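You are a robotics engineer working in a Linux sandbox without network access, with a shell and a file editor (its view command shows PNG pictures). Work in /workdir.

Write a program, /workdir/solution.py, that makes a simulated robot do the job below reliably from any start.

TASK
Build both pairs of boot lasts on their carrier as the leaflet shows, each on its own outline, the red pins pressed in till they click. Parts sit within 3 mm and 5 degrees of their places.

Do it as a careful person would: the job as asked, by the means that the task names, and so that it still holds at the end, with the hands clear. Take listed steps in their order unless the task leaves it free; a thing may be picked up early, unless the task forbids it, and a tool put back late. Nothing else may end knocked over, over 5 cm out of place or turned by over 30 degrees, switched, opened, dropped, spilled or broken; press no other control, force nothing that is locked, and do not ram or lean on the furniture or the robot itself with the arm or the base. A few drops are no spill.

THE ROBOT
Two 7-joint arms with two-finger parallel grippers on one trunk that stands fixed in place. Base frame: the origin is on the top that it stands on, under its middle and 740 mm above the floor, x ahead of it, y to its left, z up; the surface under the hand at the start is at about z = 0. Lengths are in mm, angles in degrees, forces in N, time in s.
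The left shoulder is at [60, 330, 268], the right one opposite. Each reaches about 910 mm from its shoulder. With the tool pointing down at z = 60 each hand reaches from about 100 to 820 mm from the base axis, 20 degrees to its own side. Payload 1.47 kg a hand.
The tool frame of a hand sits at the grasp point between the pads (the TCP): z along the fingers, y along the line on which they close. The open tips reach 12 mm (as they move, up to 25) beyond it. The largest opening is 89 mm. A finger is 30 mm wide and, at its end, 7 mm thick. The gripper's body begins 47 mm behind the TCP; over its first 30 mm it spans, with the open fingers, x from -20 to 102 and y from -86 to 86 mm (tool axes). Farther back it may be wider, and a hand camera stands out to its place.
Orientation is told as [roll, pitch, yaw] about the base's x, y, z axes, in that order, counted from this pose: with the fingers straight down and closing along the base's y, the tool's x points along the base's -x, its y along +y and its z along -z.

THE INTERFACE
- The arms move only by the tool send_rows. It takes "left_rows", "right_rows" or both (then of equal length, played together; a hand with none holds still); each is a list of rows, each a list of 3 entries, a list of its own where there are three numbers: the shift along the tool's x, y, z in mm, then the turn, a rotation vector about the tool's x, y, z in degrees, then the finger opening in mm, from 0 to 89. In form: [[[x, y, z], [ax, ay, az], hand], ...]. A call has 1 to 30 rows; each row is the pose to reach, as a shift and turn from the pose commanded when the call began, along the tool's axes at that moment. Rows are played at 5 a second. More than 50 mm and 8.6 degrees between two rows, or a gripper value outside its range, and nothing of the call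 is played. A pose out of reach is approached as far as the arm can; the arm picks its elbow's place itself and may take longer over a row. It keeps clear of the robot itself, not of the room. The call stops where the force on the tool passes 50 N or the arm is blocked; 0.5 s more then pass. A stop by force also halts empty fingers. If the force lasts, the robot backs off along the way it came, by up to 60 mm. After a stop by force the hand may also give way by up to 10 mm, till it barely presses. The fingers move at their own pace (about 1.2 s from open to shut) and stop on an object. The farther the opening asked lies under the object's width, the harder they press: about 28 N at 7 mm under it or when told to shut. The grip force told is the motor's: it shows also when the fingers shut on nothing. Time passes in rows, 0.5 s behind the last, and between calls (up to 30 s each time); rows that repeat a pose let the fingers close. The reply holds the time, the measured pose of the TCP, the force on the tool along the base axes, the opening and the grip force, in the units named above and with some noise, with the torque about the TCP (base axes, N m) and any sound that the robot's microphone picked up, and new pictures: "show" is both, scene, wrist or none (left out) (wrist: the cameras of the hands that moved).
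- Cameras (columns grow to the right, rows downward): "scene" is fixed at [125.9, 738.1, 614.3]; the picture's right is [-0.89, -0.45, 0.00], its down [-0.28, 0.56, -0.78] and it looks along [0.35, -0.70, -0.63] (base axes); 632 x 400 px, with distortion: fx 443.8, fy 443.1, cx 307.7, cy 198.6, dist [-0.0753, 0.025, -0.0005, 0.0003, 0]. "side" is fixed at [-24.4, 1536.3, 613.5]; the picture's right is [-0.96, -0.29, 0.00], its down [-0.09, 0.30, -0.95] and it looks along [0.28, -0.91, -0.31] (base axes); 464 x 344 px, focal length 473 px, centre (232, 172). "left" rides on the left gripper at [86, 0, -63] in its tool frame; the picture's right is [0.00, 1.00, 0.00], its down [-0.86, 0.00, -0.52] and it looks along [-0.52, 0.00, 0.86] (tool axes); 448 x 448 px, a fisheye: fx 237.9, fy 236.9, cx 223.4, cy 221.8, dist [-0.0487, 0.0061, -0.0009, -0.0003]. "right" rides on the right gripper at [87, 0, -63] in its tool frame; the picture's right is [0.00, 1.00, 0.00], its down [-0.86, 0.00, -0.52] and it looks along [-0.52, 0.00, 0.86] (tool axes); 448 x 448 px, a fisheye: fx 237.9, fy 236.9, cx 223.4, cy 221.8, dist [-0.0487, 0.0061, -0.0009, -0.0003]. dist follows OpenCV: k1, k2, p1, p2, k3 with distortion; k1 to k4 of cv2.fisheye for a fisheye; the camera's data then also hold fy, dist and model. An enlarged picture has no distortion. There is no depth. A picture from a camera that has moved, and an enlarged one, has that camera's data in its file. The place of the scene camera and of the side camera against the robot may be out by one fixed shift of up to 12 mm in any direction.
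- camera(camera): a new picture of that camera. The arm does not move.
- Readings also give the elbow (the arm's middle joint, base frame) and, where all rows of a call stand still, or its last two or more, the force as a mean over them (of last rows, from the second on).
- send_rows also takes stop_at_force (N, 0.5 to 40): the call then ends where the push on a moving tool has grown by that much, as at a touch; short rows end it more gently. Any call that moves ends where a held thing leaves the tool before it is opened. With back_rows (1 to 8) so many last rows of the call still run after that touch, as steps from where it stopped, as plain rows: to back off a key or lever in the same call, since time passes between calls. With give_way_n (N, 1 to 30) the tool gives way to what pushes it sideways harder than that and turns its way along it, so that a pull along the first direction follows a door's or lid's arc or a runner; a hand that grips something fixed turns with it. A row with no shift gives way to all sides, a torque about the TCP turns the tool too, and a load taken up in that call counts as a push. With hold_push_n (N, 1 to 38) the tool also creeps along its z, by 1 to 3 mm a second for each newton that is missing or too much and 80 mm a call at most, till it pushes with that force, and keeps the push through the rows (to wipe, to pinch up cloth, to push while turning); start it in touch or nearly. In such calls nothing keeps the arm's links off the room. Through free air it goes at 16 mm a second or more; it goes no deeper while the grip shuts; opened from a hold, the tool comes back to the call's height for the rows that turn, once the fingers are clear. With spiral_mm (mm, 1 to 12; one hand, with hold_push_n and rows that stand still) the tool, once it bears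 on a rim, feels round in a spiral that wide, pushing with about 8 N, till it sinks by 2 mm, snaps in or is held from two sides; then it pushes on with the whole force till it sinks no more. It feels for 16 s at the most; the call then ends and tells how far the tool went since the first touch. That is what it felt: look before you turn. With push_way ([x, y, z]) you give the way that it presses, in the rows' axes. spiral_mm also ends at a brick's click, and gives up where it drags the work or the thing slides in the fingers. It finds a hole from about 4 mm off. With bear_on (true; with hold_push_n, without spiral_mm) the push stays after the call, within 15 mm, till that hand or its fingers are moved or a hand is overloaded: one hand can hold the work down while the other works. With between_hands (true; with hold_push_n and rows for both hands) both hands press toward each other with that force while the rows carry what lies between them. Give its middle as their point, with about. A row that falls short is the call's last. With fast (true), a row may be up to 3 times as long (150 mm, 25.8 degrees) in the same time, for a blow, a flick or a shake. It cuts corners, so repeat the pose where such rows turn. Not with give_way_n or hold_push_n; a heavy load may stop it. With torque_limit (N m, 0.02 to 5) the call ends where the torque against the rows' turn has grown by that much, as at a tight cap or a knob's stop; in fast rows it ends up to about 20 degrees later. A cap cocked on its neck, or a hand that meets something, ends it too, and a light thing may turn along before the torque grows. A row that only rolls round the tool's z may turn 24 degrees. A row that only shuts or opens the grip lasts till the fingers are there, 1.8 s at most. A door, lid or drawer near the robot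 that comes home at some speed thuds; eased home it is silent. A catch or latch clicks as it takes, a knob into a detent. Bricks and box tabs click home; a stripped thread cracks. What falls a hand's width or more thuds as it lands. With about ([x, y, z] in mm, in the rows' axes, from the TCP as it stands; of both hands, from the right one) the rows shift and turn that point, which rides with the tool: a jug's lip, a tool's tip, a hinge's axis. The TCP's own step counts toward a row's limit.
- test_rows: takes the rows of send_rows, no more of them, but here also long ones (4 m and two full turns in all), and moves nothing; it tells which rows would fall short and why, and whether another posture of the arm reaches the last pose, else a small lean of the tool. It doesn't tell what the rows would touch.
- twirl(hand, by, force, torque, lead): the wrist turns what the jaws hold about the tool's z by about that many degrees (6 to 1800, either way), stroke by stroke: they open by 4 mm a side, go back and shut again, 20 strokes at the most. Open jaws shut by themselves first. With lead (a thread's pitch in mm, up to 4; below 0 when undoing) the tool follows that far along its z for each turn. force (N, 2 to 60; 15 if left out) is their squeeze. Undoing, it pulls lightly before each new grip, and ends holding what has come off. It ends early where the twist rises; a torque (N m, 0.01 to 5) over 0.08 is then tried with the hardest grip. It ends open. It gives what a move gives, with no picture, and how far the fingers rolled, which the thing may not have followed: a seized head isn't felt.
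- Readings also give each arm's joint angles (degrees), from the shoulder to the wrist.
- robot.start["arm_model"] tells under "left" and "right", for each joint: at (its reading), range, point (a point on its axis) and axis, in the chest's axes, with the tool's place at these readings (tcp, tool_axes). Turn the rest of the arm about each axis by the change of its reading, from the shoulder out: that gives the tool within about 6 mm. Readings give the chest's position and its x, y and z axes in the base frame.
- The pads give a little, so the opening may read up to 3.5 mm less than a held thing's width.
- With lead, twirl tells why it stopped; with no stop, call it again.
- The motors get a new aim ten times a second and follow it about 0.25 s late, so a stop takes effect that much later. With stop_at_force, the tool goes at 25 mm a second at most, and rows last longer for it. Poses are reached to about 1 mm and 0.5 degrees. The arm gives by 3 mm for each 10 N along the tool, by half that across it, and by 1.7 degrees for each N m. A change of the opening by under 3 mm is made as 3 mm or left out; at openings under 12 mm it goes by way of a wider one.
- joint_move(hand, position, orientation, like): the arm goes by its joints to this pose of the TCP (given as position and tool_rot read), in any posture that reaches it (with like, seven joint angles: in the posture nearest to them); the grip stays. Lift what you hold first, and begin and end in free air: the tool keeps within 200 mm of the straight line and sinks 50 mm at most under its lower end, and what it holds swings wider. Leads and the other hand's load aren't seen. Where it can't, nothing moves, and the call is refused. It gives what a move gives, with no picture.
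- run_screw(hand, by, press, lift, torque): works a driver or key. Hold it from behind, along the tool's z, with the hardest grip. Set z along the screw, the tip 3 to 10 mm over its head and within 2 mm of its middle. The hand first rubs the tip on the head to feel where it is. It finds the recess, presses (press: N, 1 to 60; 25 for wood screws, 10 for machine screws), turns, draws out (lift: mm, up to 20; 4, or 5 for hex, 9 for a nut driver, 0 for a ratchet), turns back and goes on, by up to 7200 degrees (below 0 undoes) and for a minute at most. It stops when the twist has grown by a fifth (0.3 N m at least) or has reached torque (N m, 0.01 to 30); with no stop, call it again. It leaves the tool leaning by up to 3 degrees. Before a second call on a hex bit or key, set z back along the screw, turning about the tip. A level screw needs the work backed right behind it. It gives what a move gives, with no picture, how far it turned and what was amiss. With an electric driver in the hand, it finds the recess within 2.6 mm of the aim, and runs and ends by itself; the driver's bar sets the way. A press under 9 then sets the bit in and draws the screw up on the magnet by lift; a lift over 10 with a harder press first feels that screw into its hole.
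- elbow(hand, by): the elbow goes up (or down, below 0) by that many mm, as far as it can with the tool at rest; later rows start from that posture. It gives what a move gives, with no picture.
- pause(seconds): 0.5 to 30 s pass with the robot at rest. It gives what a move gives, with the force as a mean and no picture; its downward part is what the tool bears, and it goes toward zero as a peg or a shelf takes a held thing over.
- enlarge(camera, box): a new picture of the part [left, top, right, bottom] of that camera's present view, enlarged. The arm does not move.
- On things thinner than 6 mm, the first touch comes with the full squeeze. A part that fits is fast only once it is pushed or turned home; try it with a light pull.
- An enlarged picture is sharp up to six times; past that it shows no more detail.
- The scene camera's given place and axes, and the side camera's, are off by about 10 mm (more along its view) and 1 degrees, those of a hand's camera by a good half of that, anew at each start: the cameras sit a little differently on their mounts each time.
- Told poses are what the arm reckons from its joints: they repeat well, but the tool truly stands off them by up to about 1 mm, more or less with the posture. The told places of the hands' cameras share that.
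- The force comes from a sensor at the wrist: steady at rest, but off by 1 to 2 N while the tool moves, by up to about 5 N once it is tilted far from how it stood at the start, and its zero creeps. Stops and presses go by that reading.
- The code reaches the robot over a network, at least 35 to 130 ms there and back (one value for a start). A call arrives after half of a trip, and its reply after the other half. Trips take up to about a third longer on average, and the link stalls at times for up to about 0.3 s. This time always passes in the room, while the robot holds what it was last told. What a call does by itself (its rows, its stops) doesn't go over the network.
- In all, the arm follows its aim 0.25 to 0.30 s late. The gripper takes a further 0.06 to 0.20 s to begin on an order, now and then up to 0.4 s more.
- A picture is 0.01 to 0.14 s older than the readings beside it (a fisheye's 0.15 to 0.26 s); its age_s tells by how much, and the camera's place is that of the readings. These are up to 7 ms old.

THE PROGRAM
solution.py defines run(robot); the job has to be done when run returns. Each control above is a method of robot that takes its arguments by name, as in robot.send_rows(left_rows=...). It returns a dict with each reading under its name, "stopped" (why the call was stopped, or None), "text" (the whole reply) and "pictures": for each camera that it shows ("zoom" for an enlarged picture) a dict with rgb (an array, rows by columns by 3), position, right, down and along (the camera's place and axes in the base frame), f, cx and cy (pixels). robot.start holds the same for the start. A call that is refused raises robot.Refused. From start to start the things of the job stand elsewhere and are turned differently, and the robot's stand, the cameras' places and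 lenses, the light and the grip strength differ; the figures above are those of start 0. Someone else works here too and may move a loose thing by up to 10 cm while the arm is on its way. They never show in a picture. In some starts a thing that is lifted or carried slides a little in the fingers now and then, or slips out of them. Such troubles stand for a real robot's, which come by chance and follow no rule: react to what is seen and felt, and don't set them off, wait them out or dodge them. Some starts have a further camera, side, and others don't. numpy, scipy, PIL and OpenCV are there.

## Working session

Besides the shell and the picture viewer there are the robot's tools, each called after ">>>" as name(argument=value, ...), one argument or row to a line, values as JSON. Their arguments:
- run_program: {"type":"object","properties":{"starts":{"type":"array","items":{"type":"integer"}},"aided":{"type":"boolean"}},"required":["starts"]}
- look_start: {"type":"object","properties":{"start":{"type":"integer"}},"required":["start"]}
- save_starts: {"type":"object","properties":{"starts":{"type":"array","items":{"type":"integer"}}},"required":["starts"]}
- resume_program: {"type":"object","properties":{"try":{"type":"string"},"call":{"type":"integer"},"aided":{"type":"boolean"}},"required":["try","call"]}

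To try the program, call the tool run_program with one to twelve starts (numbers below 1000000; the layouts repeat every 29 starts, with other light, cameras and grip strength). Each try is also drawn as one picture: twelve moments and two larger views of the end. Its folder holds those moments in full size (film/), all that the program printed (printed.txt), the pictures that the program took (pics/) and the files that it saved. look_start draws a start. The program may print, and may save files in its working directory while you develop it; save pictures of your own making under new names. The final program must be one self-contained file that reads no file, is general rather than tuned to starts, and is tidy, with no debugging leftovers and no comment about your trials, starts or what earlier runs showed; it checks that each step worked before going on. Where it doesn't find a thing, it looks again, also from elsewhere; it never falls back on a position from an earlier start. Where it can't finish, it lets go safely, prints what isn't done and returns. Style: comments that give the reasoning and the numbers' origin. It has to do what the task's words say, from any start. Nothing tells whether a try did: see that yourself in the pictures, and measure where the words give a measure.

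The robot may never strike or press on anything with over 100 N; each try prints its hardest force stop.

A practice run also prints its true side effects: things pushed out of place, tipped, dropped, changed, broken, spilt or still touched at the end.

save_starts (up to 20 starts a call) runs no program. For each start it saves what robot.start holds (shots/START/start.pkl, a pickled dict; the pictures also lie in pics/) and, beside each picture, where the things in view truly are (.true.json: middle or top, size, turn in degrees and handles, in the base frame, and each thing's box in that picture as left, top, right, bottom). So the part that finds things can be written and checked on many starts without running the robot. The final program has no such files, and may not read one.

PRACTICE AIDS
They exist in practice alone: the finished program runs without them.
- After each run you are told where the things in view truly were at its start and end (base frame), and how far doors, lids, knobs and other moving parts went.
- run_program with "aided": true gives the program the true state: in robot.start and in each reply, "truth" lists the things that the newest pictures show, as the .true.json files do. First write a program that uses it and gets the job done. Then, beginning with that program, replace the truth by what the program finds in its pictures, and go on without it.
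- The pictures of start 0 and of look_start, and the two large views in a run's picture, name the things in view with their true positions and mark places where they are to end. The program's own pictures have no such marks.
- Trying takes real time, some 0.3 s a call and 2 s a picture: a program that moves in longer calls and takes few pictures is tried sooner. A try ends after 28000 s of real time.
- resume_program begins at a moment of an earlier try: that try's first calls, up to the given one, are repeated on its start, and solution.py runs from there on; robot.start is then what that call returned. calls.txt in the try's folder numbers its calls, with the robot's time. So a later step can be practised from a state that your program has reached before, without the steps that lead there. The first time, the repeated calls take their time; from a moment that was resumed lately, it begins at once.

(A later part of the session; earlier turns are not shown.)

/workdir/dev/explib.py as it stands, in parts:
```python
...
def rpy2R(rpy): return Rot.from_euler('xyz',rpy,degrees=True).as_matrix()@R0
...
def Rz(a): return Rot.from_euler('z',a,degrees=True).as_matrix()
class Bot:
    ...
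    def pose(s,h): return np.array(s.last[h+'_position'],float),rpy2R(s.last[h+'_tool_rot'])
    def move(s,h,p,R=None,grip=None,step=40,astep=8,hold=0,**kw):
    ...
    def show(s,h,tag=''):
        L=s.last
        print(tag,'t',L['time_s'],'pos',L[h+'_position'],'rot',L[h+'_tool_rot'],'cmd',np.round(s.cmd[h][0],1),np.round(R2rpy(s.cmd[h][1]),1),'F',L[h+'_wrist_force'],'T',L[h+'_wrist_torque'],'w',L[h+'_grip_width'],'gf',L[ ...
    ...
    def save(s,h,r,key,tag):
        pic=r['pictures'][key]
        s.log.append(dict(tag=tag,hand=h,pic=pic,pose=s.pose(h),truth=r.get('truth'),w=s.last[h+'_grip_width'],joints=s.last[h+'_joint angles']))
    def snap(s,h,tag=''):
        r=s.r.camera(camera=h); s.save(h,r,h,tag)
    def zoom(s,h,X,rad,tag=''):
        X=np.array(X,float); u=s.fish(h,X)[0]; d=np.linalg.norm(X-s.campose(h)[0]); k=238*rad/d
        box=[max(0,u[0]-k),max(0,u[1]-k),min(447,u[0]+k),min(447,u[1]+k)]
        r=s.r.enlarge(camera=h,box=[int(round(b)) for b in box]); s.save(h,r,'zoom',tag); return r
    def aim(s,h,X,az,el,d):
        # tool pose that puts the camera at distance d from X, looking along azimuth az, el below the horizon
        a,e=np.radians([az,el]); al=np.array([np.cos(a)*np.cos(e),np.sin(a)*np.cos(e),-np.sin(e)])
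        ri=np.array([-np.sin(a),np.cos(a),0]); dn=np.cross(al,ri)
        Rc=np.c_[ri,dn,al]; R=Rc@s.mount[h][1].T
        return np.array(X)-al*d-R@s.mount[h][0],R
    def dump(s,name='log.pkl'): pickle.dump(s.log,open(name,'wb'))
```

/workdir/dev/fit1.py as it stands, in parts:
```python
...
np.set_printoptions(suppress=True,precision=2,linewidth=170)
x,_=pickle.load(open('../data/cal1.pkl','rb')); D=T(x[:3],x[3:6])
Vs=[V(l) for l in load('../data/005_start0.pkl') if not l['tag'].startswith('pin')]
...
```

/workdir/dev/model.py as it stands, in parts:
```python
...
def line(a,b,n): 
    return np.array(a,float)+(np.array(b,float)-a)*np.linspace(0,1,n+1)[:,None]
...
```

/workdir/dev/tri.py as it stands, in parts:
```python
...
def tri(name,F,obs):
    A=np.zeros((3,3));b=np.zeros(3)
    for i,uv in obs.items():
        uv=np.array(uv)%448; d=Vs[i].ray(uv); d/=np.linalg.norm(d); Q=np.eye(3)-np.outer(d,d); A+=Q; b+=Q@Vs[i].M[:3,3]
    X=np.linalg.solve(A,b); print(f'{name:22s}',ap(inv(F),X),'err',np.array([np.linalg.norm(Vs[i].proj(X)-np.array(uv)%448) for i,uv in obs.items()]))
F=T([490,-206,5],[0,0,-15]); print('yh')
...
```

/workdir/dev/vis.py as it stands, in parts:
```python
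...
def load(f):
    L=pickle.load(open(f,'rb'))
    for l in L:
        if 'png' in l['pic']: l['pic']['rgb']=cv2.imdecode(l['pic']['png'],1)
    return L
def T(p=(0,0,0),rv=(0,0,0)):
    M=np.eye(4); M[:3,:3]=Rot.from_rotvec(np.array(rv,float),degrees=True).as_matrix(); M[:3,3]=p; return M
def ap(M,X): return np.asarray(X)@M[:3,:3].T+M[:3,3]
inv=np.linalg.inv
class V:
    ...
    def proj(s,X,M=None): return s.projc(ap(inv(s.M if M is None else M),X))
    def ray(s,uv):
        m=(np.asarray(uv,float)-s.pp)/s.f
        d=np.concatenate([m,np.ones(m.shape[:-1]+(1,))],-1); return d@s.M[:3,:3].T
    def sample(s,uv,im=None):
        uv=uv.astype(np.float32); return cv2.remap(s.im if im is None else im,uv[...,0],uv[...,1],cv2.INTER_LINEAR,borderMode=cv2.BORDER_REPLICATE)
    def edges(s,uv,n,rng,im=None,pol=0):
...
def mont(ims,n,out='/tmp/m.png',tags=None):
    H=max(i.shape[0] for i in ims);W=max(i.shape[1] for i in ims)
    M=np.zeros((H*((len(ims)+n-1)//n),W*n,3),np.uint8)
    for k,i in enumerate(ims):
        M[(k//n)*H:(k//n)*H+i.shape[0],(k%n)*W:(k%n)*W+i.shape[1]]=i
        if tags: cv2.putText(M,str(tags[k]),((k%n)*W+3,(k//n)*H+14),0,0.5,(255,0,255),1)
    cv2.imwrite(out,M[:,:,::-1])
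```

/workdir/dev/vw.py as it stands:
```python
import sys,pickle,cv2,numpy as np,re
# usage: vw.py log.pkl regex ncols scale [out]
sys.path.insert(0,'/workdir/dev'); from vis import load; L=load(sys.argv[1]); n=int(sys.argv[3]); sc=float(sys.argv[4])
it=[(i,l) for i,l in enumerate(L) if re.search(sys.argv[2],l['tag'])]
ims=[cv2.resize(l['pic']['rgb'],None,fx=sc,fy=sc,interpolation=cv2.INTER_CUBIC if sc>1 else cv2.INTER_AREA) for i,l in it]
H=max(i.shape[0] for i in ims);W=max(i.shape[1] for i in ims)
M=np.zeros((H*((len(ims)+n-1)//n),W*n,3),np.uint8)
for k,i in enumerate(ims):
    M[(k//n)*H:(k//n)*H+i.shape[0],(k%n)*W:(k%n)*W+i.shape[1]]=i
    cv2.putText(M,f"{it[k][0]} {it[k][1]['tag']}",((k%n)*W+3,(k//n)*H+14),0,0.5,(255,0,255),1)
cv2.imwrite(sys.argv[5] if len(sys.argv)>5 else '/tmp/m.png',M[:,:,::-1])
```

View /tmp/m2.png

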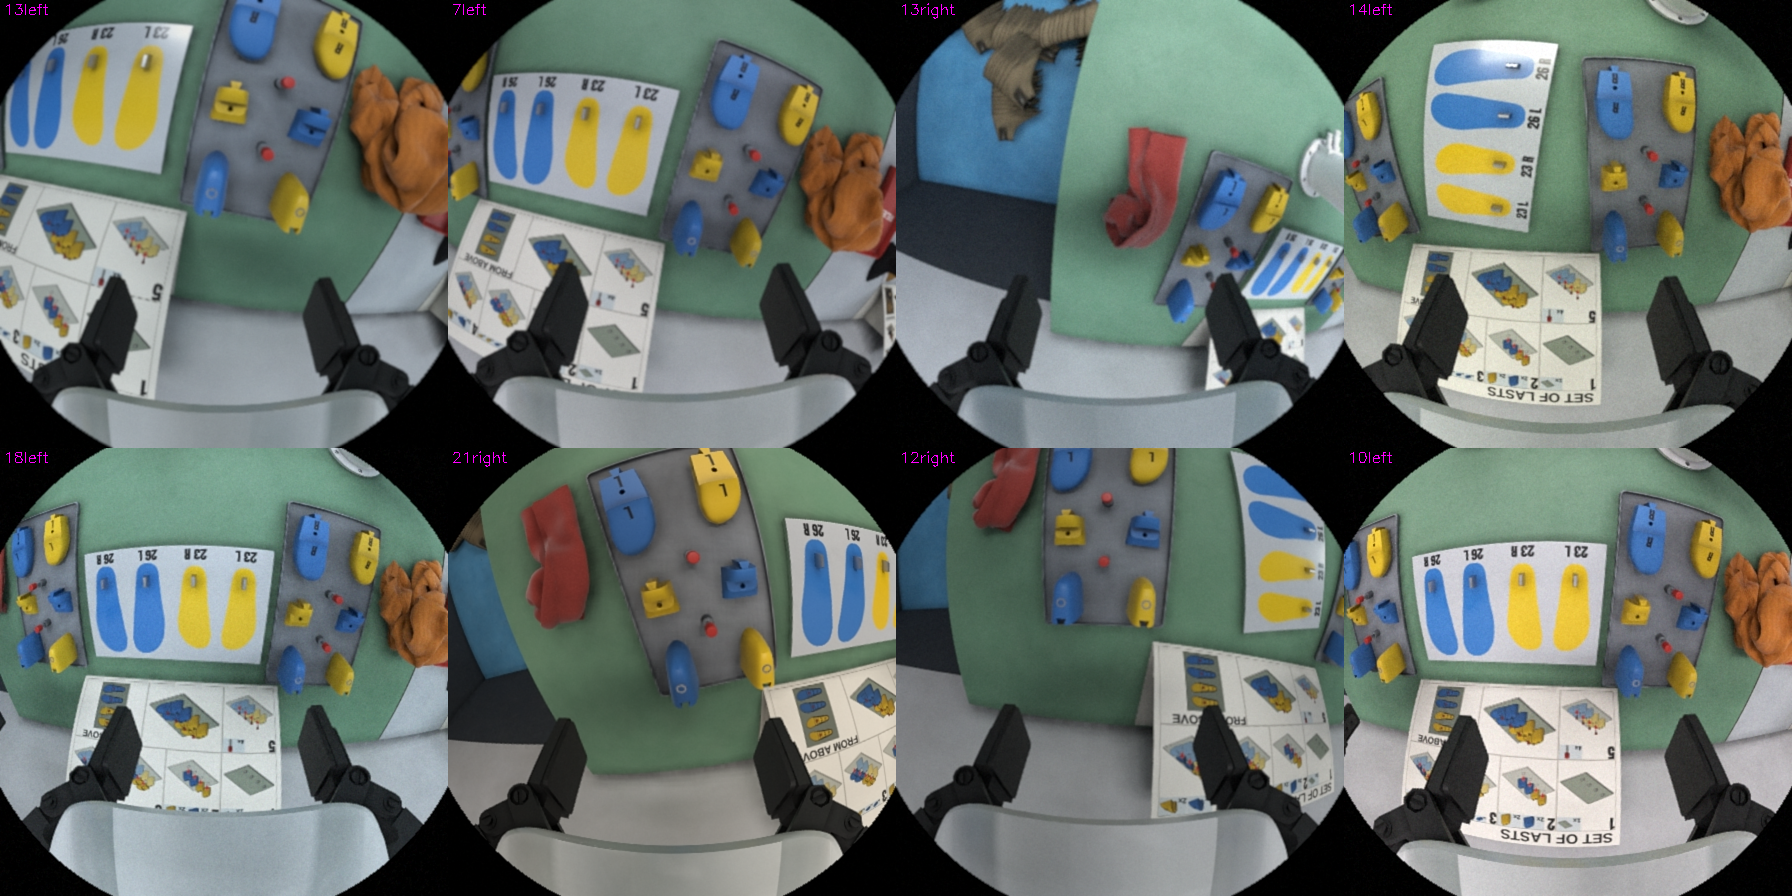

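```bash
cd /workdir; python3 - <<'EOF'
s=open('dev/explib.py').read()
s=s.replace("pic=r['pictures'][key]\n","pic=dict(r['pictures'][key]); pic['png']=cv2.imencode('.png',pic.pop('rgb'))[1]\n")
s=s.replace("truth=r.get('truth'),","truth=r.get('truth'),poses={k:s.pose(k) for k in('left','right')},ws={k:s.last[k+'_grip_width'] for k in('left','right')},")
open('dev/explib.py','w').write(s)
EOF
cat > dev/e3.py <<'EOF'
def run(robot):
    b=Bot(robot)
    try:
        C=np.array([406,-1,10.]); CR=Rz(-79)
        for h,o,sg in(('left','right',1),('right','left',-1)):
            b.move(o,[330,-sg*400,300],rpy2R([0,0,-sg*90]))
            for az,el,d,off in[(-20,59,330,0),(20,45,230,-60),(60,59,200,60),(90,80,300,0),(135,59,200,-60),(180,59,300,0),(180,75,200,60),(225,59,220,0),(265,59,300,0)]:
                X=C+CR@[off,0,0]
                p,R=b.aim(h,X,sg*az,el,d); b.move(h,p,R,hold=2); b.snap(h,'car'); b.zoom(h,X,d*.55,'carz')
                if h=='left' and d<250: b.zoom(h,C+CR@[np.sign(off+1)*40,-46,9],25,'peg')
            b.move(h,[400,sg*100,300],rpy2R([0,0,sg*135]))
        h='right'; W=np.array([400,-90,330.])
        b.move(h,[400,-250,300],rpy2R([0,0,180]))
        b.move('left',[400,250,330],rpy2R([0,0,0]))
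        p,R=b.aim('left',W-[0,0,10],-60,0,270); b.move('left',p,R,hold=2); b.show('left','watch')
        b.move(h,W,rpy2R([0,0,-60]),hold=2); b.snap('left','hand'); b.zoom('left',W+[0,0,70],130,'hand')
        for g in(89,70,55,40,25,14,0):
            b.move(h,W,grip=g,hold=6); b.show(h); b.zoom('left',W+[0,0,20],75,f'fin{g}'); b.zoom(h,W,70,f'own{g}')
        b.move(h,W,rpy2R([0,0,-150]),grip=14,hold=4); b.zoom('left',W+[0,0,70],130,'hand'); b.zoom('left',W+[0,0,10],50,'finside')
    finally: b.dump()
EOF
cat dev/explib.py dev/e3.py > solution.py
```

```text
(no output)
```

>>> run_program(
  starts=[1],
  aided=true,
)

```text
start 1: the program ran to its end; ended at 92 s after 93 calls; force stops 0; side effects: none; picture: runs/006_start1/film.png
truly, at the start (base frame, mm): last carrier middle [406.0, -1.0, 14.0], turned -79.0 degrees; yellow heel piece middle [443.0, 336.0, 42.0], turned 14.0 degrees; yellow left forepart middle [306.0, -269.0, 25.0], turned 12.0 degrees; yellow instep block middle [362.0, 216.0, 27.0], turned 14.0 degrees; yellow heel piece middle [530.0, -230.0, 42.0], turned 7.0 degrees; yellow right forepart middle [219.0, 298.0, 25.0], turned 9.0 degrees; yellow instep block middle [448.0, -352.0, 27.0], turned 7.0 degrees; blue heel piece middle [459.0, 233.0, 42.0], turned 12.0 degrees; blue left forepart middle [332.0, -373.0, 26.0], turned 10.0 degrees; blue instep block middle [343.0, 320.0, 27.0], turned 12.0 degrees; blue heel piece middle [544.0, -334.0, 42.0], turned 6.0 degrees; blue right forepart middle [245.0, 196.0, 26.0], turned 8.0 degrees; blue instep block middle [431.0, -247.0, 27.0], turned 6.0 degrees; red lock pin middle [312.0, 261.0, 28.0], turned 101.0 degrees; red lock pin middle [401.0, 277.0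, 28.0], turned 101.0 degrees; red lock pin middle [399.0, -307.0, 28.0], turned 99.0 degrees
truly, at the end (base frame, mm): last carrier middle [406.0, -1.0, 14.0], turned -79.0 degrees; yellow heel piece middle [443.0, 336.0, 42.0], turned 14.0 degrees; yellow left forepart middle [306.0, -269.0, 25.0], turned 12.0 degrees; yellow instep block middle [362.0, 216.0, 27.0], turned 14.0 degrees; yellow heel piece middle [530.0, -230.0, 42.0], turned 7.0 degrees; yellow right forepart middle [219.0, 298.0, 25.0], turned 9.0 degrees; yellow instep block middle [448.0, -352.0, 27.0], turned 7.0 degrees; blue heel piece middle [459.0, 233.0, 42.0], turned 12.0 degrees; blue left forepart middle [332.0, -373.0, 26.0], turned 10.0 degrees; blue instep block middle [343.0, 320.0, 27.0], turned 12.0 degrees; blue heel piece middle [544.0, -334.0, 42.0], turned 6.0 degrees; blue right forepart middle [245.0, 196.0, 26.0], turned 8.0 degrees; blue instep block middle [431.0, -247.0, 27.0], turned 6.0 degrees; red lock pin middle [312.0, 261.0, 28.0], turned 101.0 degrees; red lock pin middle [401.0, 277.0, 28.0], turned 101.0 degrees; red lock pin middle [399.0, -307.0, 28.0], turned 99.0 degrees
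watch t 66.1 pos [316.4, 57.3, 359.5] rot [-0.5, -58.8, -59.5] cmd [316.9  57.5 359.7] [ -0.2 -58.9 -59.8] F [3.3, -0.1, -2.3] T [-0.3, 0.06, -0.43] w 88.9 gf 0.0 j [88.3, -76.3, -44.1, 161.4, -66.4, 34.4, -151.5]
 t 72.5 pos [400.0, -90.1, 329.6] rot [-0.1, -0.2, -59.9] cmd [400. -90. 330.] [  0.   0. -60.] F [-0.1, 0.0, 0.1] T [0.0, -0.01, -0.01] w 88.9 gf 0.0 j [114.8, -33.4, -60.6, 111.4, -28.9, 87.2, -59.6]
 t 75.0 pos [400.0, -90.1, 329.6] rot [-0.1, -0.2, -59.9] cmd [400. -90. 330.] [  0.   0. -60.] F [-0.1, 0.0, 0.0] T [0.01, -0.01, -0.01] w 69.9 gf 0.0 j [114.8, -33.4, -60.6, 111.4, -28.9, 87.2, -59.5]
 t 77.5 pos [400.0, -90.1, 329.5] rot [-0.1, -0.3, -59.9] cmd [400. -90. 330.] [  0.   0. -60.] F [0.0, -0.2, 0.1] T [0.04, 0.01, -0.01] w 54.9 gf 0.0 j [114.8, -33.4, -60.6, 111.4, -28.9, 87.2, -59.5]
 t 80.3 pos [400.0, -90.2, 329.5] rot [-0.1, -0.3, -59.9] cmd [400. -90. 330.] [  0.   0. -60.] F [0.0, 0.1, 0.1] T [-0.01, 0.02, -0.01] w 40.0 gf 0.0 j [114.8, -33.4, -60.6, 111.4, -28.9, 87.2, -59.5]
 t 82.9 pos [400.0, -90.2, 329.4] rot [-0.1, -0.3, -59.9] cmd [400. -90. 330.] [  0.   0. -60.] F [0.0, -0.1, 0.1] T [0.02, 0.01, -0.01] w 24.7 gf 0.0 j [114.8, -33.4, -60.6, 111.4, -28.9, 87.2, -59.5]
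 t 85.5 pos [400.1, -90.3, 330.4] rot [-0.1, -0.3, -59.9] cmd [400. -90. 330.] [  0.   0. -60.] F [0.2, 0.1, 0.0] T [-0.02, 0.03, -0.01] w 14.0 gf 0.1 j [114.8, -33.4, -60.5, 111.3, -28.8, 87.3, -59.6]
 t 88.0 pos [400.1, -90.3, 330.3] rot [-0.1, -0.3, -59.9] cmd [400. -90. 330.] [  0.   0. -60.] F [0.1, 0.2, 0.0] T [-0.04, 0.02, -0.01] w 0.0 gf 22.3 j [114.8, -33.4, -60.5, 111.3, -28.8, 87.3, -59.6]
```

```bash
cd /workdir/dev; mv ../runs/006_start1/log.pkl ../data/006.pkl; python3 vw.py ../data/006.pkl '^(hand|fin89|fin55|fin14|finside|own89|own40|own0|peg)' 5 0.8
```

```text
(no output)
```

View /tmp/m.png

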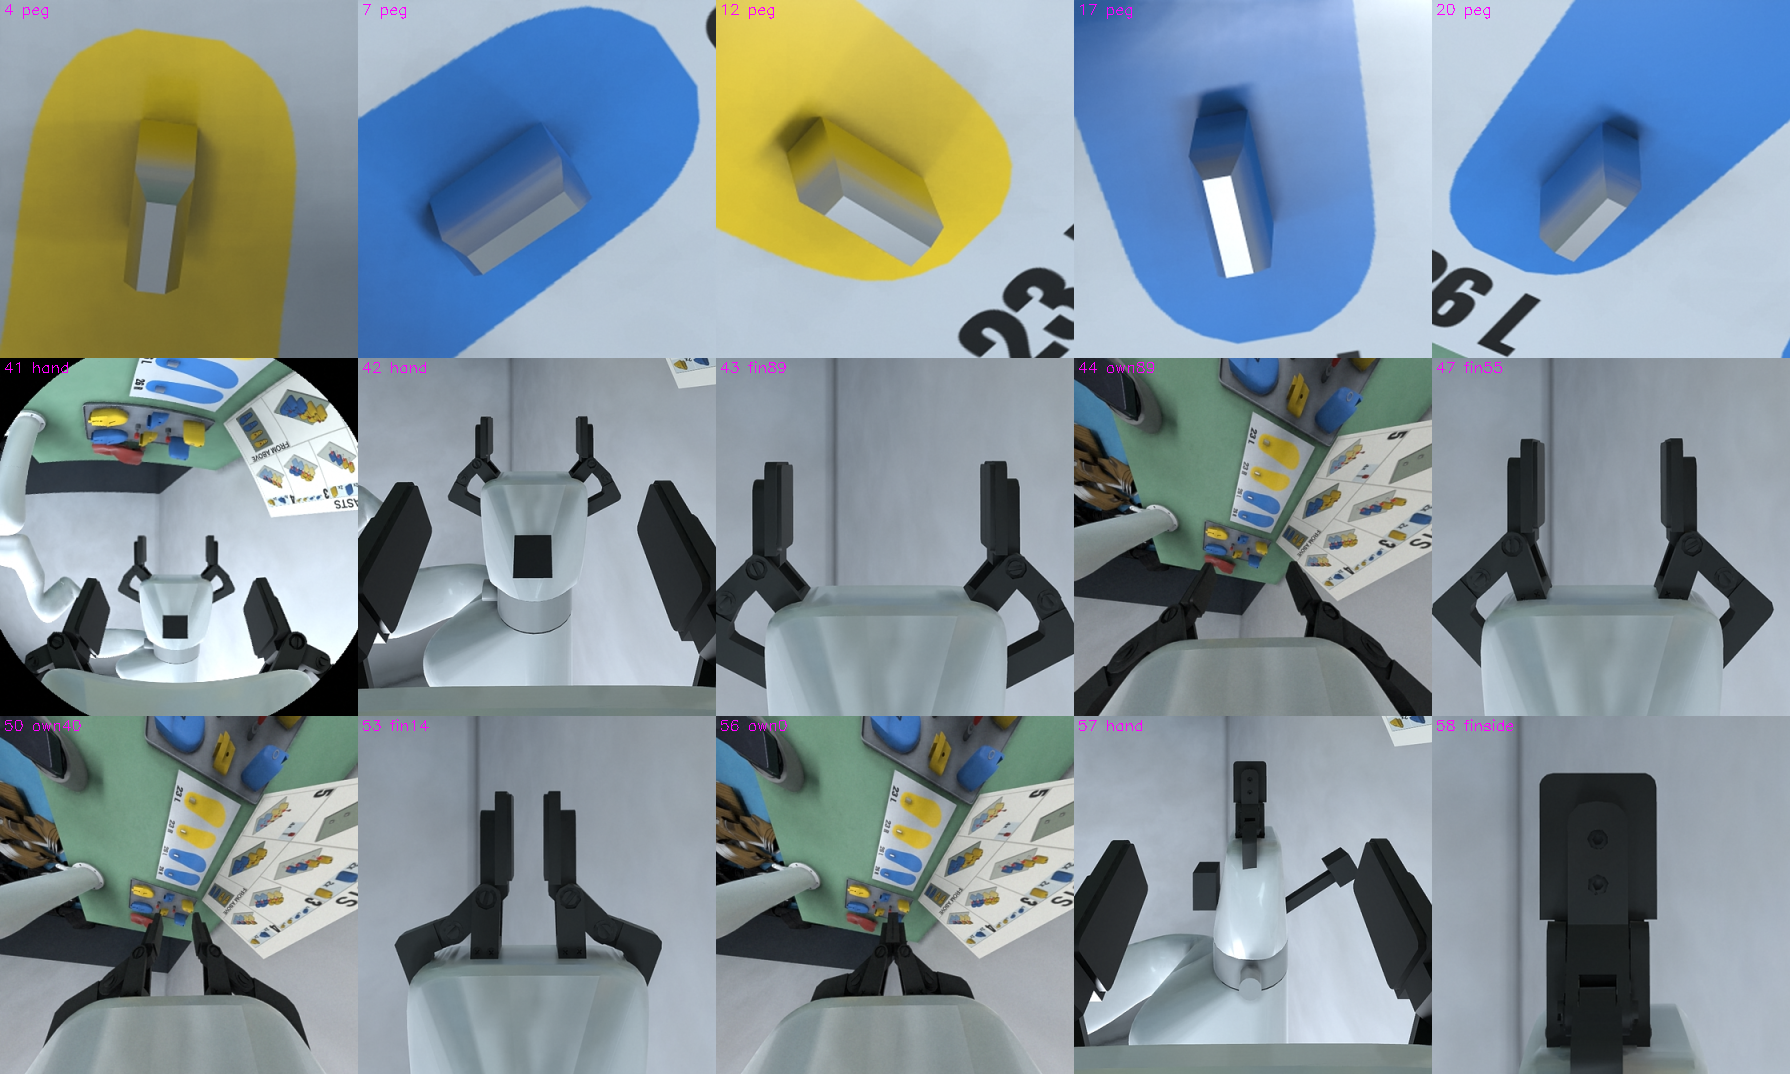

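```bash
cd /workdir/dev; cat > cal2.py <<'EOF'
from vis import *
np.set_printoptions(suppress=True,precision=2,linewidth=170)
_,cn=pickle.load(open('../data/cal1.pkl','rb'))
L=load('../data/006.pkl'); All=[V(l) for l in L]; Vs=[v for v in All if v.tag=='carz']
fr=np.array([0,.015,.045,.09,.17,.27,.365,.5,.63,.72,.82,.89,.95,.985,1])
tab=[]
for c,x0 in((cn[1],-40.2),(cn[3],120.5)):   # right feet, in the last's frame (x toe, y left)
    X=c[:,1]/1.003+16; Y=-(c[:,0]-x0); xs=X.min()+fr*np.ptp(X)
    tab.append([[x,Y[abs(X-x)<.4].max(),Y[abs(X-x)<.4].min()] for x in xs])
tab=np.array(tab); tab0=tab.copy()
def pts(tab,ex):
    P=[];Tn=[]
    for i,x0 in enumerate(ex[2]*np.array([-1.5,-.5,.5,1.5])):
        t=tab[i//2]; sg=1 if i%2 else -1
        poly=np.r_[t[:,[0,1]],t[::-1][:,[0,2]]]; poly=np.c_[x0-sg*poly[:,1],poly[:,0]-16,0*poly[:,0]]
        d=np.roll(poly,-1,0)-poly
        for f in(.17,.5,.83): P.append(poly+f*d);Tn.append(d)
    poly=np.array([[-1,-1,0],[1,-1,0],[1,1,0],[-1,1,0.]])*[ex[0],ex[1],0]; d=np.roll(poly,-1,0)-poly
    for f in np.linspace(.03,.97,20): P.append(poly+f*d);Tn.append(d)
    Tn=np.vstack(Tn); return np.vstack(P),Tn/np.linalg.norm(Tn,axis=1)[:,None]
ex=np.array([165,105,80.]); P,Tn=pts(tab,ex); rim=np.arange(len(P))>=len(P)-80
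def meas(v,C,rng):
    uv=v.proj(ap(C,P)); t=v.proj(ap(C,P+.1*Tn))-uv; t/=np.linalg.norm(t,axis=1)[:,None]; n=np.c_[t[:,1],-t[:,0]]
    o,g=v.edges(uv,n,rng); cam=ap(inv(C),v.M[:3,3]); N=np.c_[Tn[:,1],-Tn[:,0],0*Tn[:,0]]
    k=(g>8)&(~rim|(((cam-P)*N).sum(1)<0)); return k,(uv+o[:,None]*n)[k],n[k]
out={}
for h in('left','right'):
    x=np.r_[np.zeros(6),406,-1,10,-79]; W=[v for v in Vs if v.l['hand']==h]
    un=lambda x:(T(x[:3],x[3:6]),T(x[6:9],[0,0,x[9]]))
    for rng in(24,18,14,10,6,4,3,2):
        D,C=un(x); obs=[]
        for v in W: v.M=v.told@D; obs.append((v,)+meas(v,C,rng))
        def f(x): D,C=un(x); return np.concatenate([((v.proj(ap(C,P[k]),v.told@D)-e)*n).sum(1) for v,k,e,n in obs])
        r=least_squares(f,x,loss='cauchy',f_scale=rng/4); x=r.x
    print(h,x,np.median(abs(r.fun))); out[h]=un(x)
    for v in All:
        if v.l['hand']==h: v.M=v.told@out[h][0]; v.C=out[h][1]; v.M0=v.M.copy()
for it in range(4):
    obs=[]
    for v in Vs:
        k,e,n=meas(v,v.C,2); r=least_squares(lambda x:((v.proj(ap(v.C,P[k]),v.M@T(x[:3],x[3:]))-e)*n).sum(1),np.zeros(6),loss='cauchy',f_scale=.3); v.M=v.M@T(r.x[:3],r.x[3:]); obs.append((v,k,e,n))
    def f(y):
        p,_=pts(y[3:].reshape(tab.shape),np.r_[y[:2],80]); return np.concatenate([((v.proj(ap(v.C,p[k]))-e)*n).sum(1) for v,k,e,n in obs]+[.1*(y[3:]-tab0.ravel())])
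    r=least_squares(f,np.r_[ex,tab.ravel()],loss='cauchy',f_scale=.3,max_nfev=8); ex[:2]=r.x[:2]; tab=r.x[3:].reshape(tab.shape); P,Tn=pts(tab,ex); print(ex,np.median(abs(r.fun)))
print(np.round(tab[0].T,1)); print(np.round(tab[1].T,1))
for v in Vs:
    E=v.M@inv(v.M0); p=v.l['pose'][0]; print(v.l['hand'][0],ap(E,p)-p,Rot.from_matrix(E[:3,:3]).as_rotvec(degrees=True),end=' | ')
pickle.dump((tab,ex,out),open('../data/cal2.pkl','wb'))
def tri(name,F,obs,sc=.8):
    A=np.zeros((3,3));b=np.zeros(3); obs={i:(np.array(uv)%358+.5)/sc-.5 for i,uv in obs.items()}
    for i,uv in obs.items():
        d=All[i].ray(uv); d/=np.linalg.norm(d); Q=np.eye(3)-np.outer(d,d); A+=Q; b+=Q@All[i].M[:3,3]
    X=np.linalg.solve(A,b); print(f'{name:22s}',ap(inv(F),X),'err',np.array([np.linalg.norm(All[i].proj(X)-uv) for i,uv in obs.items()]))
print(); C=out['left'][1]
tri('top a',C,{7:(590,197),17:(1226,279),20:(1573,262)}); tri('top b',C,{7:(574,210),17:(1254,273),20:(1573,262)})
tri('top c',C,{17:(1203,179),20:(1611,197)}); tri('top d',C,{17:(1230,175),20:(1626,208)}); tri('sh',C,{17:(1189,157),20:(1604,173)}); tri('sh',C,{17:(1244,147),20:(1641,191)});tri('foot',C,{17:(1196,112),20:(1604,121)})
# the right hand as the left camera saw it, drawn on the tool's planes
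ims=[]
for i,ax in((43,1),(47,1),(49,1),(53,1),(57,0)):
    v=All[i]; p,R=v.l['poses']['right']; a,z=np.meshgrid(np.arange(-110,110,.6),np.arange(-200 if ax==0 else -70,35,.6)); X=np.zeros(a.shape+(3,)); X[...,ax]=a; X[...,2]=z
    if ax==1: X[...,0]=-8
    im=v.sample(v.proj(X@R.T+p),v.rgb).copy()
    for q in range(-100,101,20): cv2.line(im,(int((q+110)/.6),0),(int((q+110)/.6),999),(255,0,0) if q==0 else (255,160,0),1)
    for q in range(-200,35,20): y=int((q-z[0,0])/.6); cv2.line(im,(0,y),(999,y),(255,0,0) if q==0 else (255,160,0),1)
    ims.append(cv2.resize(im,None,fx=1.6,fy=1.6))
mont([np.vstack(ims[:2]),np.vstack(ims[2:4]),ims[4]],3)
for v in All:
    if v.tag in('own89','peg','fin89'): print(v.tag,v.f,v.pp)
EOF
python3 cal2.py
```

```text
left [  3.18  -3.75   3.59  -0.22   0.1    0.22 405.8   -0.81  12.36 -79.37] 0.6332107746240995
right [  1.63  -4.28   5.62   0.15   0.41   0.79 406.69  -0.91  11.08 -79.53] 0.5877846151495246
[163.92 103.98  80.  ] 0.3087441621908182
[163.95 104.04  80.  ] 0.1508860698707924
[164.11 104.11  80.  ] 0.11823518756568285
[164.22 104.19  80.  ] 0.0908128078197789
[[-54.  -51.5 -47.3 -40.4 -31.  -15.8   2.4  21.4  39.7  53.2  65.3  78.7  86.3  90.6  93.8]
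 [  5.4  10.6  14.9  17.9  19.7  21.   22.4  25.   27.3  28.9  30.8  29.6  26.9  22.7  16.4]
 [ -5.2 -10.5 -14.8 -17.8 -19.7 -20.9 -22.3 -24.9 -27.3 -27.  -24.3 -16.5  -9.6  -2.9   5.7]]
[[-60.  -57.1 -52.5 -45.2 -30.9 -21.8   1.7  33.7  44.1  60.3  78.8  91.5  99.9 104.9 107.7]
 [  6.   12.   16.4  19.4  21.   21.8  23.8  28.6  29.6  31.4  34.1  32.4  29.   23.4  17. ]
 [ -5.9 -11.9 -16.3 -19.3 -20.9 -21.7 -23.7 -28.6 -29.4 -28.4 -25.1 -18.  -10.8  -2.7   5. ]]
l [0.1  0.37 0.64] [-0.08  0.11  0.08] | l [-0.43  0.15  0.67] [-0.08  0.18  0.13] | l [ 0.1  -0.16  0.26] [0.04 0.12 0.21] | l [-0.09  0.07  0.49] [-0.01  0.05  0.17] | l [-0.61  0.09  0.49] [-0.02 -0.09  0.15] | l [-0.81  0.74  0.8 ] [-0.05 -0.23  0.15] | l [-0.7   0.23  0.4 ] [ 0.08 -0.16  0.09] | l [-0.83  1.    0.58] [-0.1  -0.26  0.21] | l [-1.14  1.11 -0.21] [-0.16 -0.19  0.2 ] | r [0.   0.39 0.47] [-0.1   0.11 -0.02] | r [-0.04  1.24  0.26] [-0.14  0.1  -0.14] | r [0.46 0.88 0.17] [-0.1   0.17 -0.09] | r [0.33 0.42 0.47] [-0.02  0.1  -0.02] | r [0.21 0.09 0.44] [-0.04 -0.05  0.  ] | r [-0.   -0.44  0.75] [ 0.11 -0.15 -0.1 ] | r [-0.28 -0.34  0.59] [ 0.24 -0.15 -0.06] | r [-0.24 -0.54  0.46] [ 0.12 -0.16 -0.1 ] | r [-0.45 -0.49 -0.06] [ 0.07 -0.07 -0.07] | 
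top a                  [ 39.88 -54.17  16.6 ] err [16.51 13.38 13.38]
top b                  [ 41.47 -52.95  17.57] err [13.   13.01  3.28]
top c                  [ 38.6  -37.47  15.68] err [0.25 0.21]
top d                  [ 42.36 -37.99  15.48] err [2.68 2.17]
sh                     [ 36.5  -35.94  12.1 ] err [3.59 2.96]
sh                     [ 44.54 -36.15  11.66] err [3.69 3.01]
foot                   [ 36.5  -35.24  -0.44] err [4.48 3.76]
peg [1629.7 1629.7] [341.8 473.3]
peg [1552.3 1552.3] [-195.5  303.8]
peg [1671.2 1671.2] [-202.8  115.6]
peg [1671.2 1671.2] [ 316.7 -197.1]
peg [1671.2 1671.2] [ 170.4 -173.7]
fin89 [741. 741.] [222.9 128.2]
own89 [104.4 104.4] [223.3 223.3]
```

View /tmp/m.png

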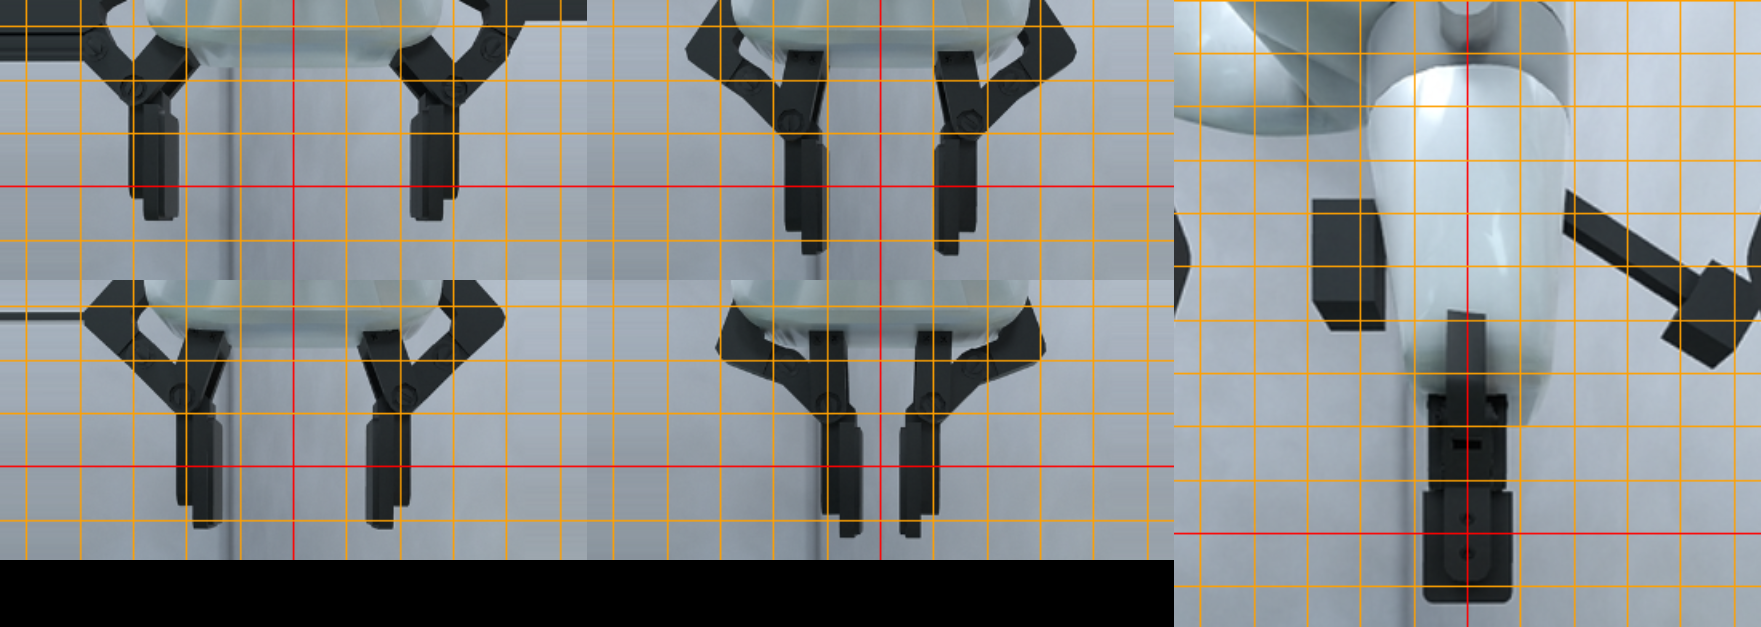

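```bash
cd /workdir/dev; python3 - <<'EOF'
s=open('cal2.py').read()
s=s.replace("ex=np.array([165,105,80.]);","tab,ex,_=pickle.load(open('../data/cal2.pkl','rb')); tab0=tab.copy();")
s=s[:s.index("def tri(")]
s+='''
W=[V(l) for l in load('../data/004_start0.pkl') if l['tag']=='carz']; x=pickle.load(open('../data/cal1.pkl','rb'))[0]
for rng in(6,4,3,2):
    D,C=un(x); obs=[]
    for v in W: v.M=v.told@D; obs.append((v,)+meas(v,C,rng))
    def f(x): D,C=un(x); return np.concatenate([((v.proj(ap(C,P[k]),v.told@D)-e)*n).sum(1) for v,k,e,n in obs])
    r=least_squares(f,x,loss='cauchy',f_scale=rng/4); x=r.x
print('\\nstart0',x,np.median(abs(r.fun))); pickle.dump((x,cn),open('../data/cal1.pkl','wb'))
# is the fisheye's model consistent with the enlargements taken at the same pose?
for i,v in enumerate(All):
    if v.tag=='car' and i%3==0:
        v.M=All[i+1].M.copy(); k,e,n=meas(v,v.C,2)
        r=least_squares(lambda x:(((v.proj(ap(v.C,P[k]))-v.pp)*(1+x[2]/100)+v.pp+x[:2]-e)*n).sum(1),np.zeros(3),loss='cauchy',f_scale=.3); print(v.l['hand'],r.x,np.median(abs(r.fun)).round(2),end=' | ')
'''
open('cal3.py','w').write(s)
EOF
python3 cal3.py >/dev/null; python3 cal3.py
```

```text
left [  2.98  -3.72   2.85  -0.2    0.12   0.24 406.18  -1.07  12.35 -79.52] 0.14345099813963963
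right [  2.3   -3.9    4.38   0.21   0.29   0.83 406.75  -1.12  11.57 -79.55] 0.13296676428778376
[164.38 104.36  80.  ] 0.07158980367359019
[164.39 104.37  80.  ] 0.06282359930438942
[164.39 104.38  80.  ] 0.06167445079443776
[164.4  104.38  80.  ] 0.06145039263052228
[[-54.2 -51.4 -47.  -41.1 -33.8 -21.    2.9  25.   40.1  52.7  64.3  77.7  85.2  89.8  93.9]
 [  5.5  11.   15.1  17.6  19.3  20.6  22.4  25.5  27.4  28.8  30.8  29.8  27.5  24.   16.6]
 [ -5.4 -11.  -15.1 -17.6 -19.3 -20.6 -22.4 -25.5 -27.4 -27.1 -24.8 -17.3 -10.9  -4.8   5.5]]
[[-60.2 -57.2 -52.6 -45.9 -39.7 -24.7   1.8  33.7  44.7  61.5  79.2  92.   99.5 104.4 107.8]
 [  5.9  12.   16.4  19.2  20.1  21.5  23.8  28.6  29.6  31.5  34.1  32.3  29.2  24.4  17.2]
 [ -5.9 -12.  -16.4 -19.2 -20.1 -21.5 -23.8 -28.6 -29.5 -28.3 -25.  -17.8 -11.3  -4.1   4.8]]
l [0.25 0.12 0.18] [-0.06 -0.01 -0.04] | l [0.   0.19 0.1 ] [-0.02  0.04 -0.01] | l [-0.02 -0.09 -0.08] [-0.    0.02  0.03] | l [-0.21  0.07  0.15] [-0.04 -0.05  0.03] | l [-0.2   0.1   0.06] [-0.04 -0.03  0.  ] | l [-0.32  0.31  0.34] [-0.07 -0.12  0.01] | l [-0.42  0.11  0.02] [-0.04 -0.08 -0.04] | l [-0.17  0.38  0.08] [-0.1  -0.12  0.04] | l [-0.22  0.39 -0.26] [-0.09 -0.11  0.04] | r [-0.22 -0.12 -0.1 ] [-0.   -0.04  0.03] | r [-0.02  0.25 -0.21] [-0.05 -0.07  0.01] | r [ 0.02  0.07 -0.26] [-0.06  0.01 -0.02] | r [0.   0.19 0.13] [-0.04  0.01  0.01] | r [ 0.1  -0.05 -0.04] [-0.09  0.06  0.02] | r [ 0.25 -0.08  0.2 ] [-0.    0.03 -0.02] | r [-0.    0.17  0.17] [ 0.01 -0.01  0.01] | r [ 0.21 -0.03  0.03] [ 0.03  0.03 -0.01] | r [-0.27 -0.25 -0.22] [ 0.06 -0.04 -0.01] | 
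start0 [ -4.55   8.34   2.16  -0.43   0.32  -0.1  394.52  70.39  11.53 160.13] 0.16952869603814463
left [-0.28 -0.36 -0.01] 0.06 | left [-0.17 -0.15 -0.08] 0.11 | left [-0.14 -0.19 -0.07] 0.16 | left [-0.23 -0.14 -0.05] 0.09 | right [-0.17 -0.23 -0.07] 0.11 | right [-0.2  -0.27  0.  ] 0.12 | right [-0.16 -0.3  -0.11] 0.12 | 
```

>>> save_starts(
  starts=[29,30,31,32,33,34,35,36,37,38,39,40,41,42,43,44,45,46,47,64],
)

```text
shots/29: start.pkl, pics/000_scene.true.json, pics/000_right.true.json, pics/000_left.true.json, pics/000_side.true.json
shots/30: start.pkl, pics/000_scene.true.json, pics/000_right.true.json, pics/000_left.true.json, pics/000_side.true.json
shots/31: start.pkl, pics/000_scene.true.json, pics/000_right.true.json, pics/000_left.true.json, pics/000_side.true.json
shots/32: start.pkl, pics/000_scene.true.json, pics/000_right.true.json, pics/000_left.true.json, pics/000_side.true.json
shots/33: start.pkl, pics/000_scene.true.json, pics/000_right.true.json, pics/000_left.true.json, pics/000_side.true.json
shots/34: start.pkl, pics/000_scene.true.json, pics/000_right.true.json, pics/000_left.true.json, pics/000_side.true.json
shots/35: start.pkl, pics/000_scene.true.json, pics/000_right.true.json, pics/000_left.true.json, pics/000_side.true.json
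shots/36: start.pkl, pics/000_scene.true.json, pics/000_right.true.json, pics/000_left.true.json, pics/000_side.true.json
shots/37: start.pkl, pics/000_scene.true.json, pics/000_right.true.json, pics/000_left.true.json, pics/000_side.true.json
shots/38: start.pkl, pics/000_scene.true.json, pics/000_right.true.json, pics/000_left.true.json, pics/000_side.true.json
shots/39: start.pkl, pics/000_scene.true.json, pics/000_right.true.json, pics/000_left.true.json, pics/000_side.true.json
shots/40: start.pkl, pics/000_scene.true.json, pics/000_right.true.json, pics/000_left.true.json, pics/000_side.true.json
shots/41: start.pkl, pics/000_scene.true.json, pics/000_right.true.json, pics/000_left.true.json, pics/000_side.true.json
shots/42: start.pkl, pics/000_scene.true.json, pics/000_right.true.json, pics/000_left.true.json, pics/000_side.true.json
shots/43: start.pkl, pics/000_scene.true.json, pics/000_right.true.json, pics/000_left.true.json, pics/000_side.true.json
shots/44: start.pkl, pics/000_scene.true.json, pics/000_right.true.json, pics/000_left.true.json, pics/000_side.true.json
shots/45: start.pkl, pics/000_scene.true.json, pics/000_right.true.json, pics/000_left.true.json, pics/000_side.true.json
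shots/46: start.pkl, pics/000_scene.true.json, pics/000_right.true.json, pics/000_left.true.json, pics/000_side.true.json
shots/47: start.pkl, pics/000_scene.true.json, pics/000_right.true.json, pics/000_left.true.json, pics/000_side.true.json
shots/64: start.pkl, pics/000_scene.true.json, pics/000_right.true.json, pics/000_left.true.json, pics/000_side.true.json
```

```bash
cd /workdir; python3 - <<'EOF'
import json,glob,pickle,numpy as np,sys
sys.path.insert(0,'dev'); from vis import *
def th(s):
    o={}
    for f in glob.glob(f'shots/{s}/pics/*.true.json'):
        for t in json.load(open(f))['things']: o[(t['name'],tuple(t['centre']))]=t
    return o
for s in list(range(29,48))+[64]:
    a,b=th(s),th(s%29); d=pickle.load(open(f'shots/{s}/start.pkl','rb'))
    diff=[(k,t['yaw']) for k,t in a.items() if min(np.linalg.norm(np.array(k[1])-q[1]) for q in b if q[0]==k[0])>3]
    print(s,list(d['pictures']),d['pictures']['left']['f'],d['left_position'],d['right_position'],len(diff),diff[:2])
# leaflet in start 1 from the calibrated fisheye pictures
_,_,out=pickle.load(open('data/cal2.pkl','rb')); A=[V(l) for l in load('data/006.pkl')]
ims=[]
for i in (0,23,41):
    v=A[i]; v.M=v.told@out[v.l['hand']][0]; C=out['left'][1]
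    for sl in(45,55):
        a,b=np.meshgrid(np.arange(-260,260,1.2),np.arange(330,-40,-1.2)); X=np.dstack([a,130+b*np.cos(np.radians(sl)),b*np.sin(np.radians(sl))])
        ims.append(v.sample(v.proj(ap(C@T([0,0,-12]),X)),v.rgb))
d=pickle.load(open('shots/6/start.pkl','rb'))
mont(ims[::2]+[d['pictures']['side']['rgb']]+ims[1::2]+[d['pictures']['scene']['rgb'][:344,170:]],4)
EOF
```

```text
29 ['scene', 'right', 'left', 'side'] 237.9 [419.5, 195.3, 239.4] [445.3, -126.3, 289.2] 0 []
30 ['scene', 'right', 'left', 'side'] 237.9 [370.7, 125.8, 309.6] [417.4, -277.0, 292.8] 0 []
31 ['scene', 'right', 'left', 'side'] 237.9 [461.6, -26.6, 278.4] [351.7, -493.1, 348.3] 0 []
32 ['scene', 'right', 'left', 'side'] 237.9 [439.9, 144.2, 255.3] [381.6, -261.6, 315.9] 0 []
33 ['scene', 'right', 'left', 'side'] 237.9 [384.0, 72.2, 285.8] [351.7, -300.9, 342.0] 0 []
34 ['scene', 'right', 'left', 'side'] 237.9 [455.7, 82.1, 265.0] [346.2, -183.1, 337.7] 0 []
35 ['scene', 'right', 'left', 'side'] 237.9 [453.4, 94.7, 264.9] [460.2, -302.1, 271.7] 0 []
36 ['scene', 'right', 'left', 'side'] 237.9 [456.6, -73.5, 240.9] [68.8, -730.3, 248.2] 0 []
37 ['scene', 'right', 'left', 'side'] 237.9 [380.8, 89.2, 297.3] [395.6, -240.0, 319.4] 0 []
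38 ['scene', 'right', 'left', 'side'] 237.9 [428.7, 174.7, 274.0] [412.4, -210.6, 292.1] 0 []
39 ['scene', 'right', 'left', 'side'] 237.9 [459.5, 170.0, 269.5] [405.4, -223.6, 319.5] 0 []
40 ['scene', 'right', 'left', 'side'] 237.9 [457.0, 71.5, 255.3] [408.5, -274.8, 340.4] 0 []
41 ['scene', 'right', 'left', 'side'] 237.9 [463.0, 8.1, 310.2] [423.3, -414.6, 330.2] 0 []
42 ['scene', 'right', 'left', 'side'] 237.9 [458.5, -63.1, 217.3] [68.4, -730.2, 259.5] 0 []
43 ['scene', 'right', 'left', 'side'] 237.9 [367.4, 135.6, 315.3] [406.3, -221.7, 270.1] 0 []
44 ['scene', 'right', 'left', 'side'] 237.9 [457.9, 65.2, 244.0] [374.5, -271.9, 331.7] 0 []
45 ['scene', 'right', 'left', 'side'] 237.9 [381.6, 88.2, 299.5] [346.4, -182.6, 332.6] 0 []
46 ['scene', 'right', 'left', 'side'] 237.9 [454.6, 87.1, 263.1] [429.7, -317.2, 289.8] 0 []
47 ['scene', 'right', 'left', 'side'] 237.9 [485.7, 96.2, 320.3] [493.8, -292.1, 258.1] 0 []
64 ['scene', 'right', 'left', 'side'] 237.9 [378.7, 102.3, 340.4] [425.7, -320.9, 248.0] 0 []
```

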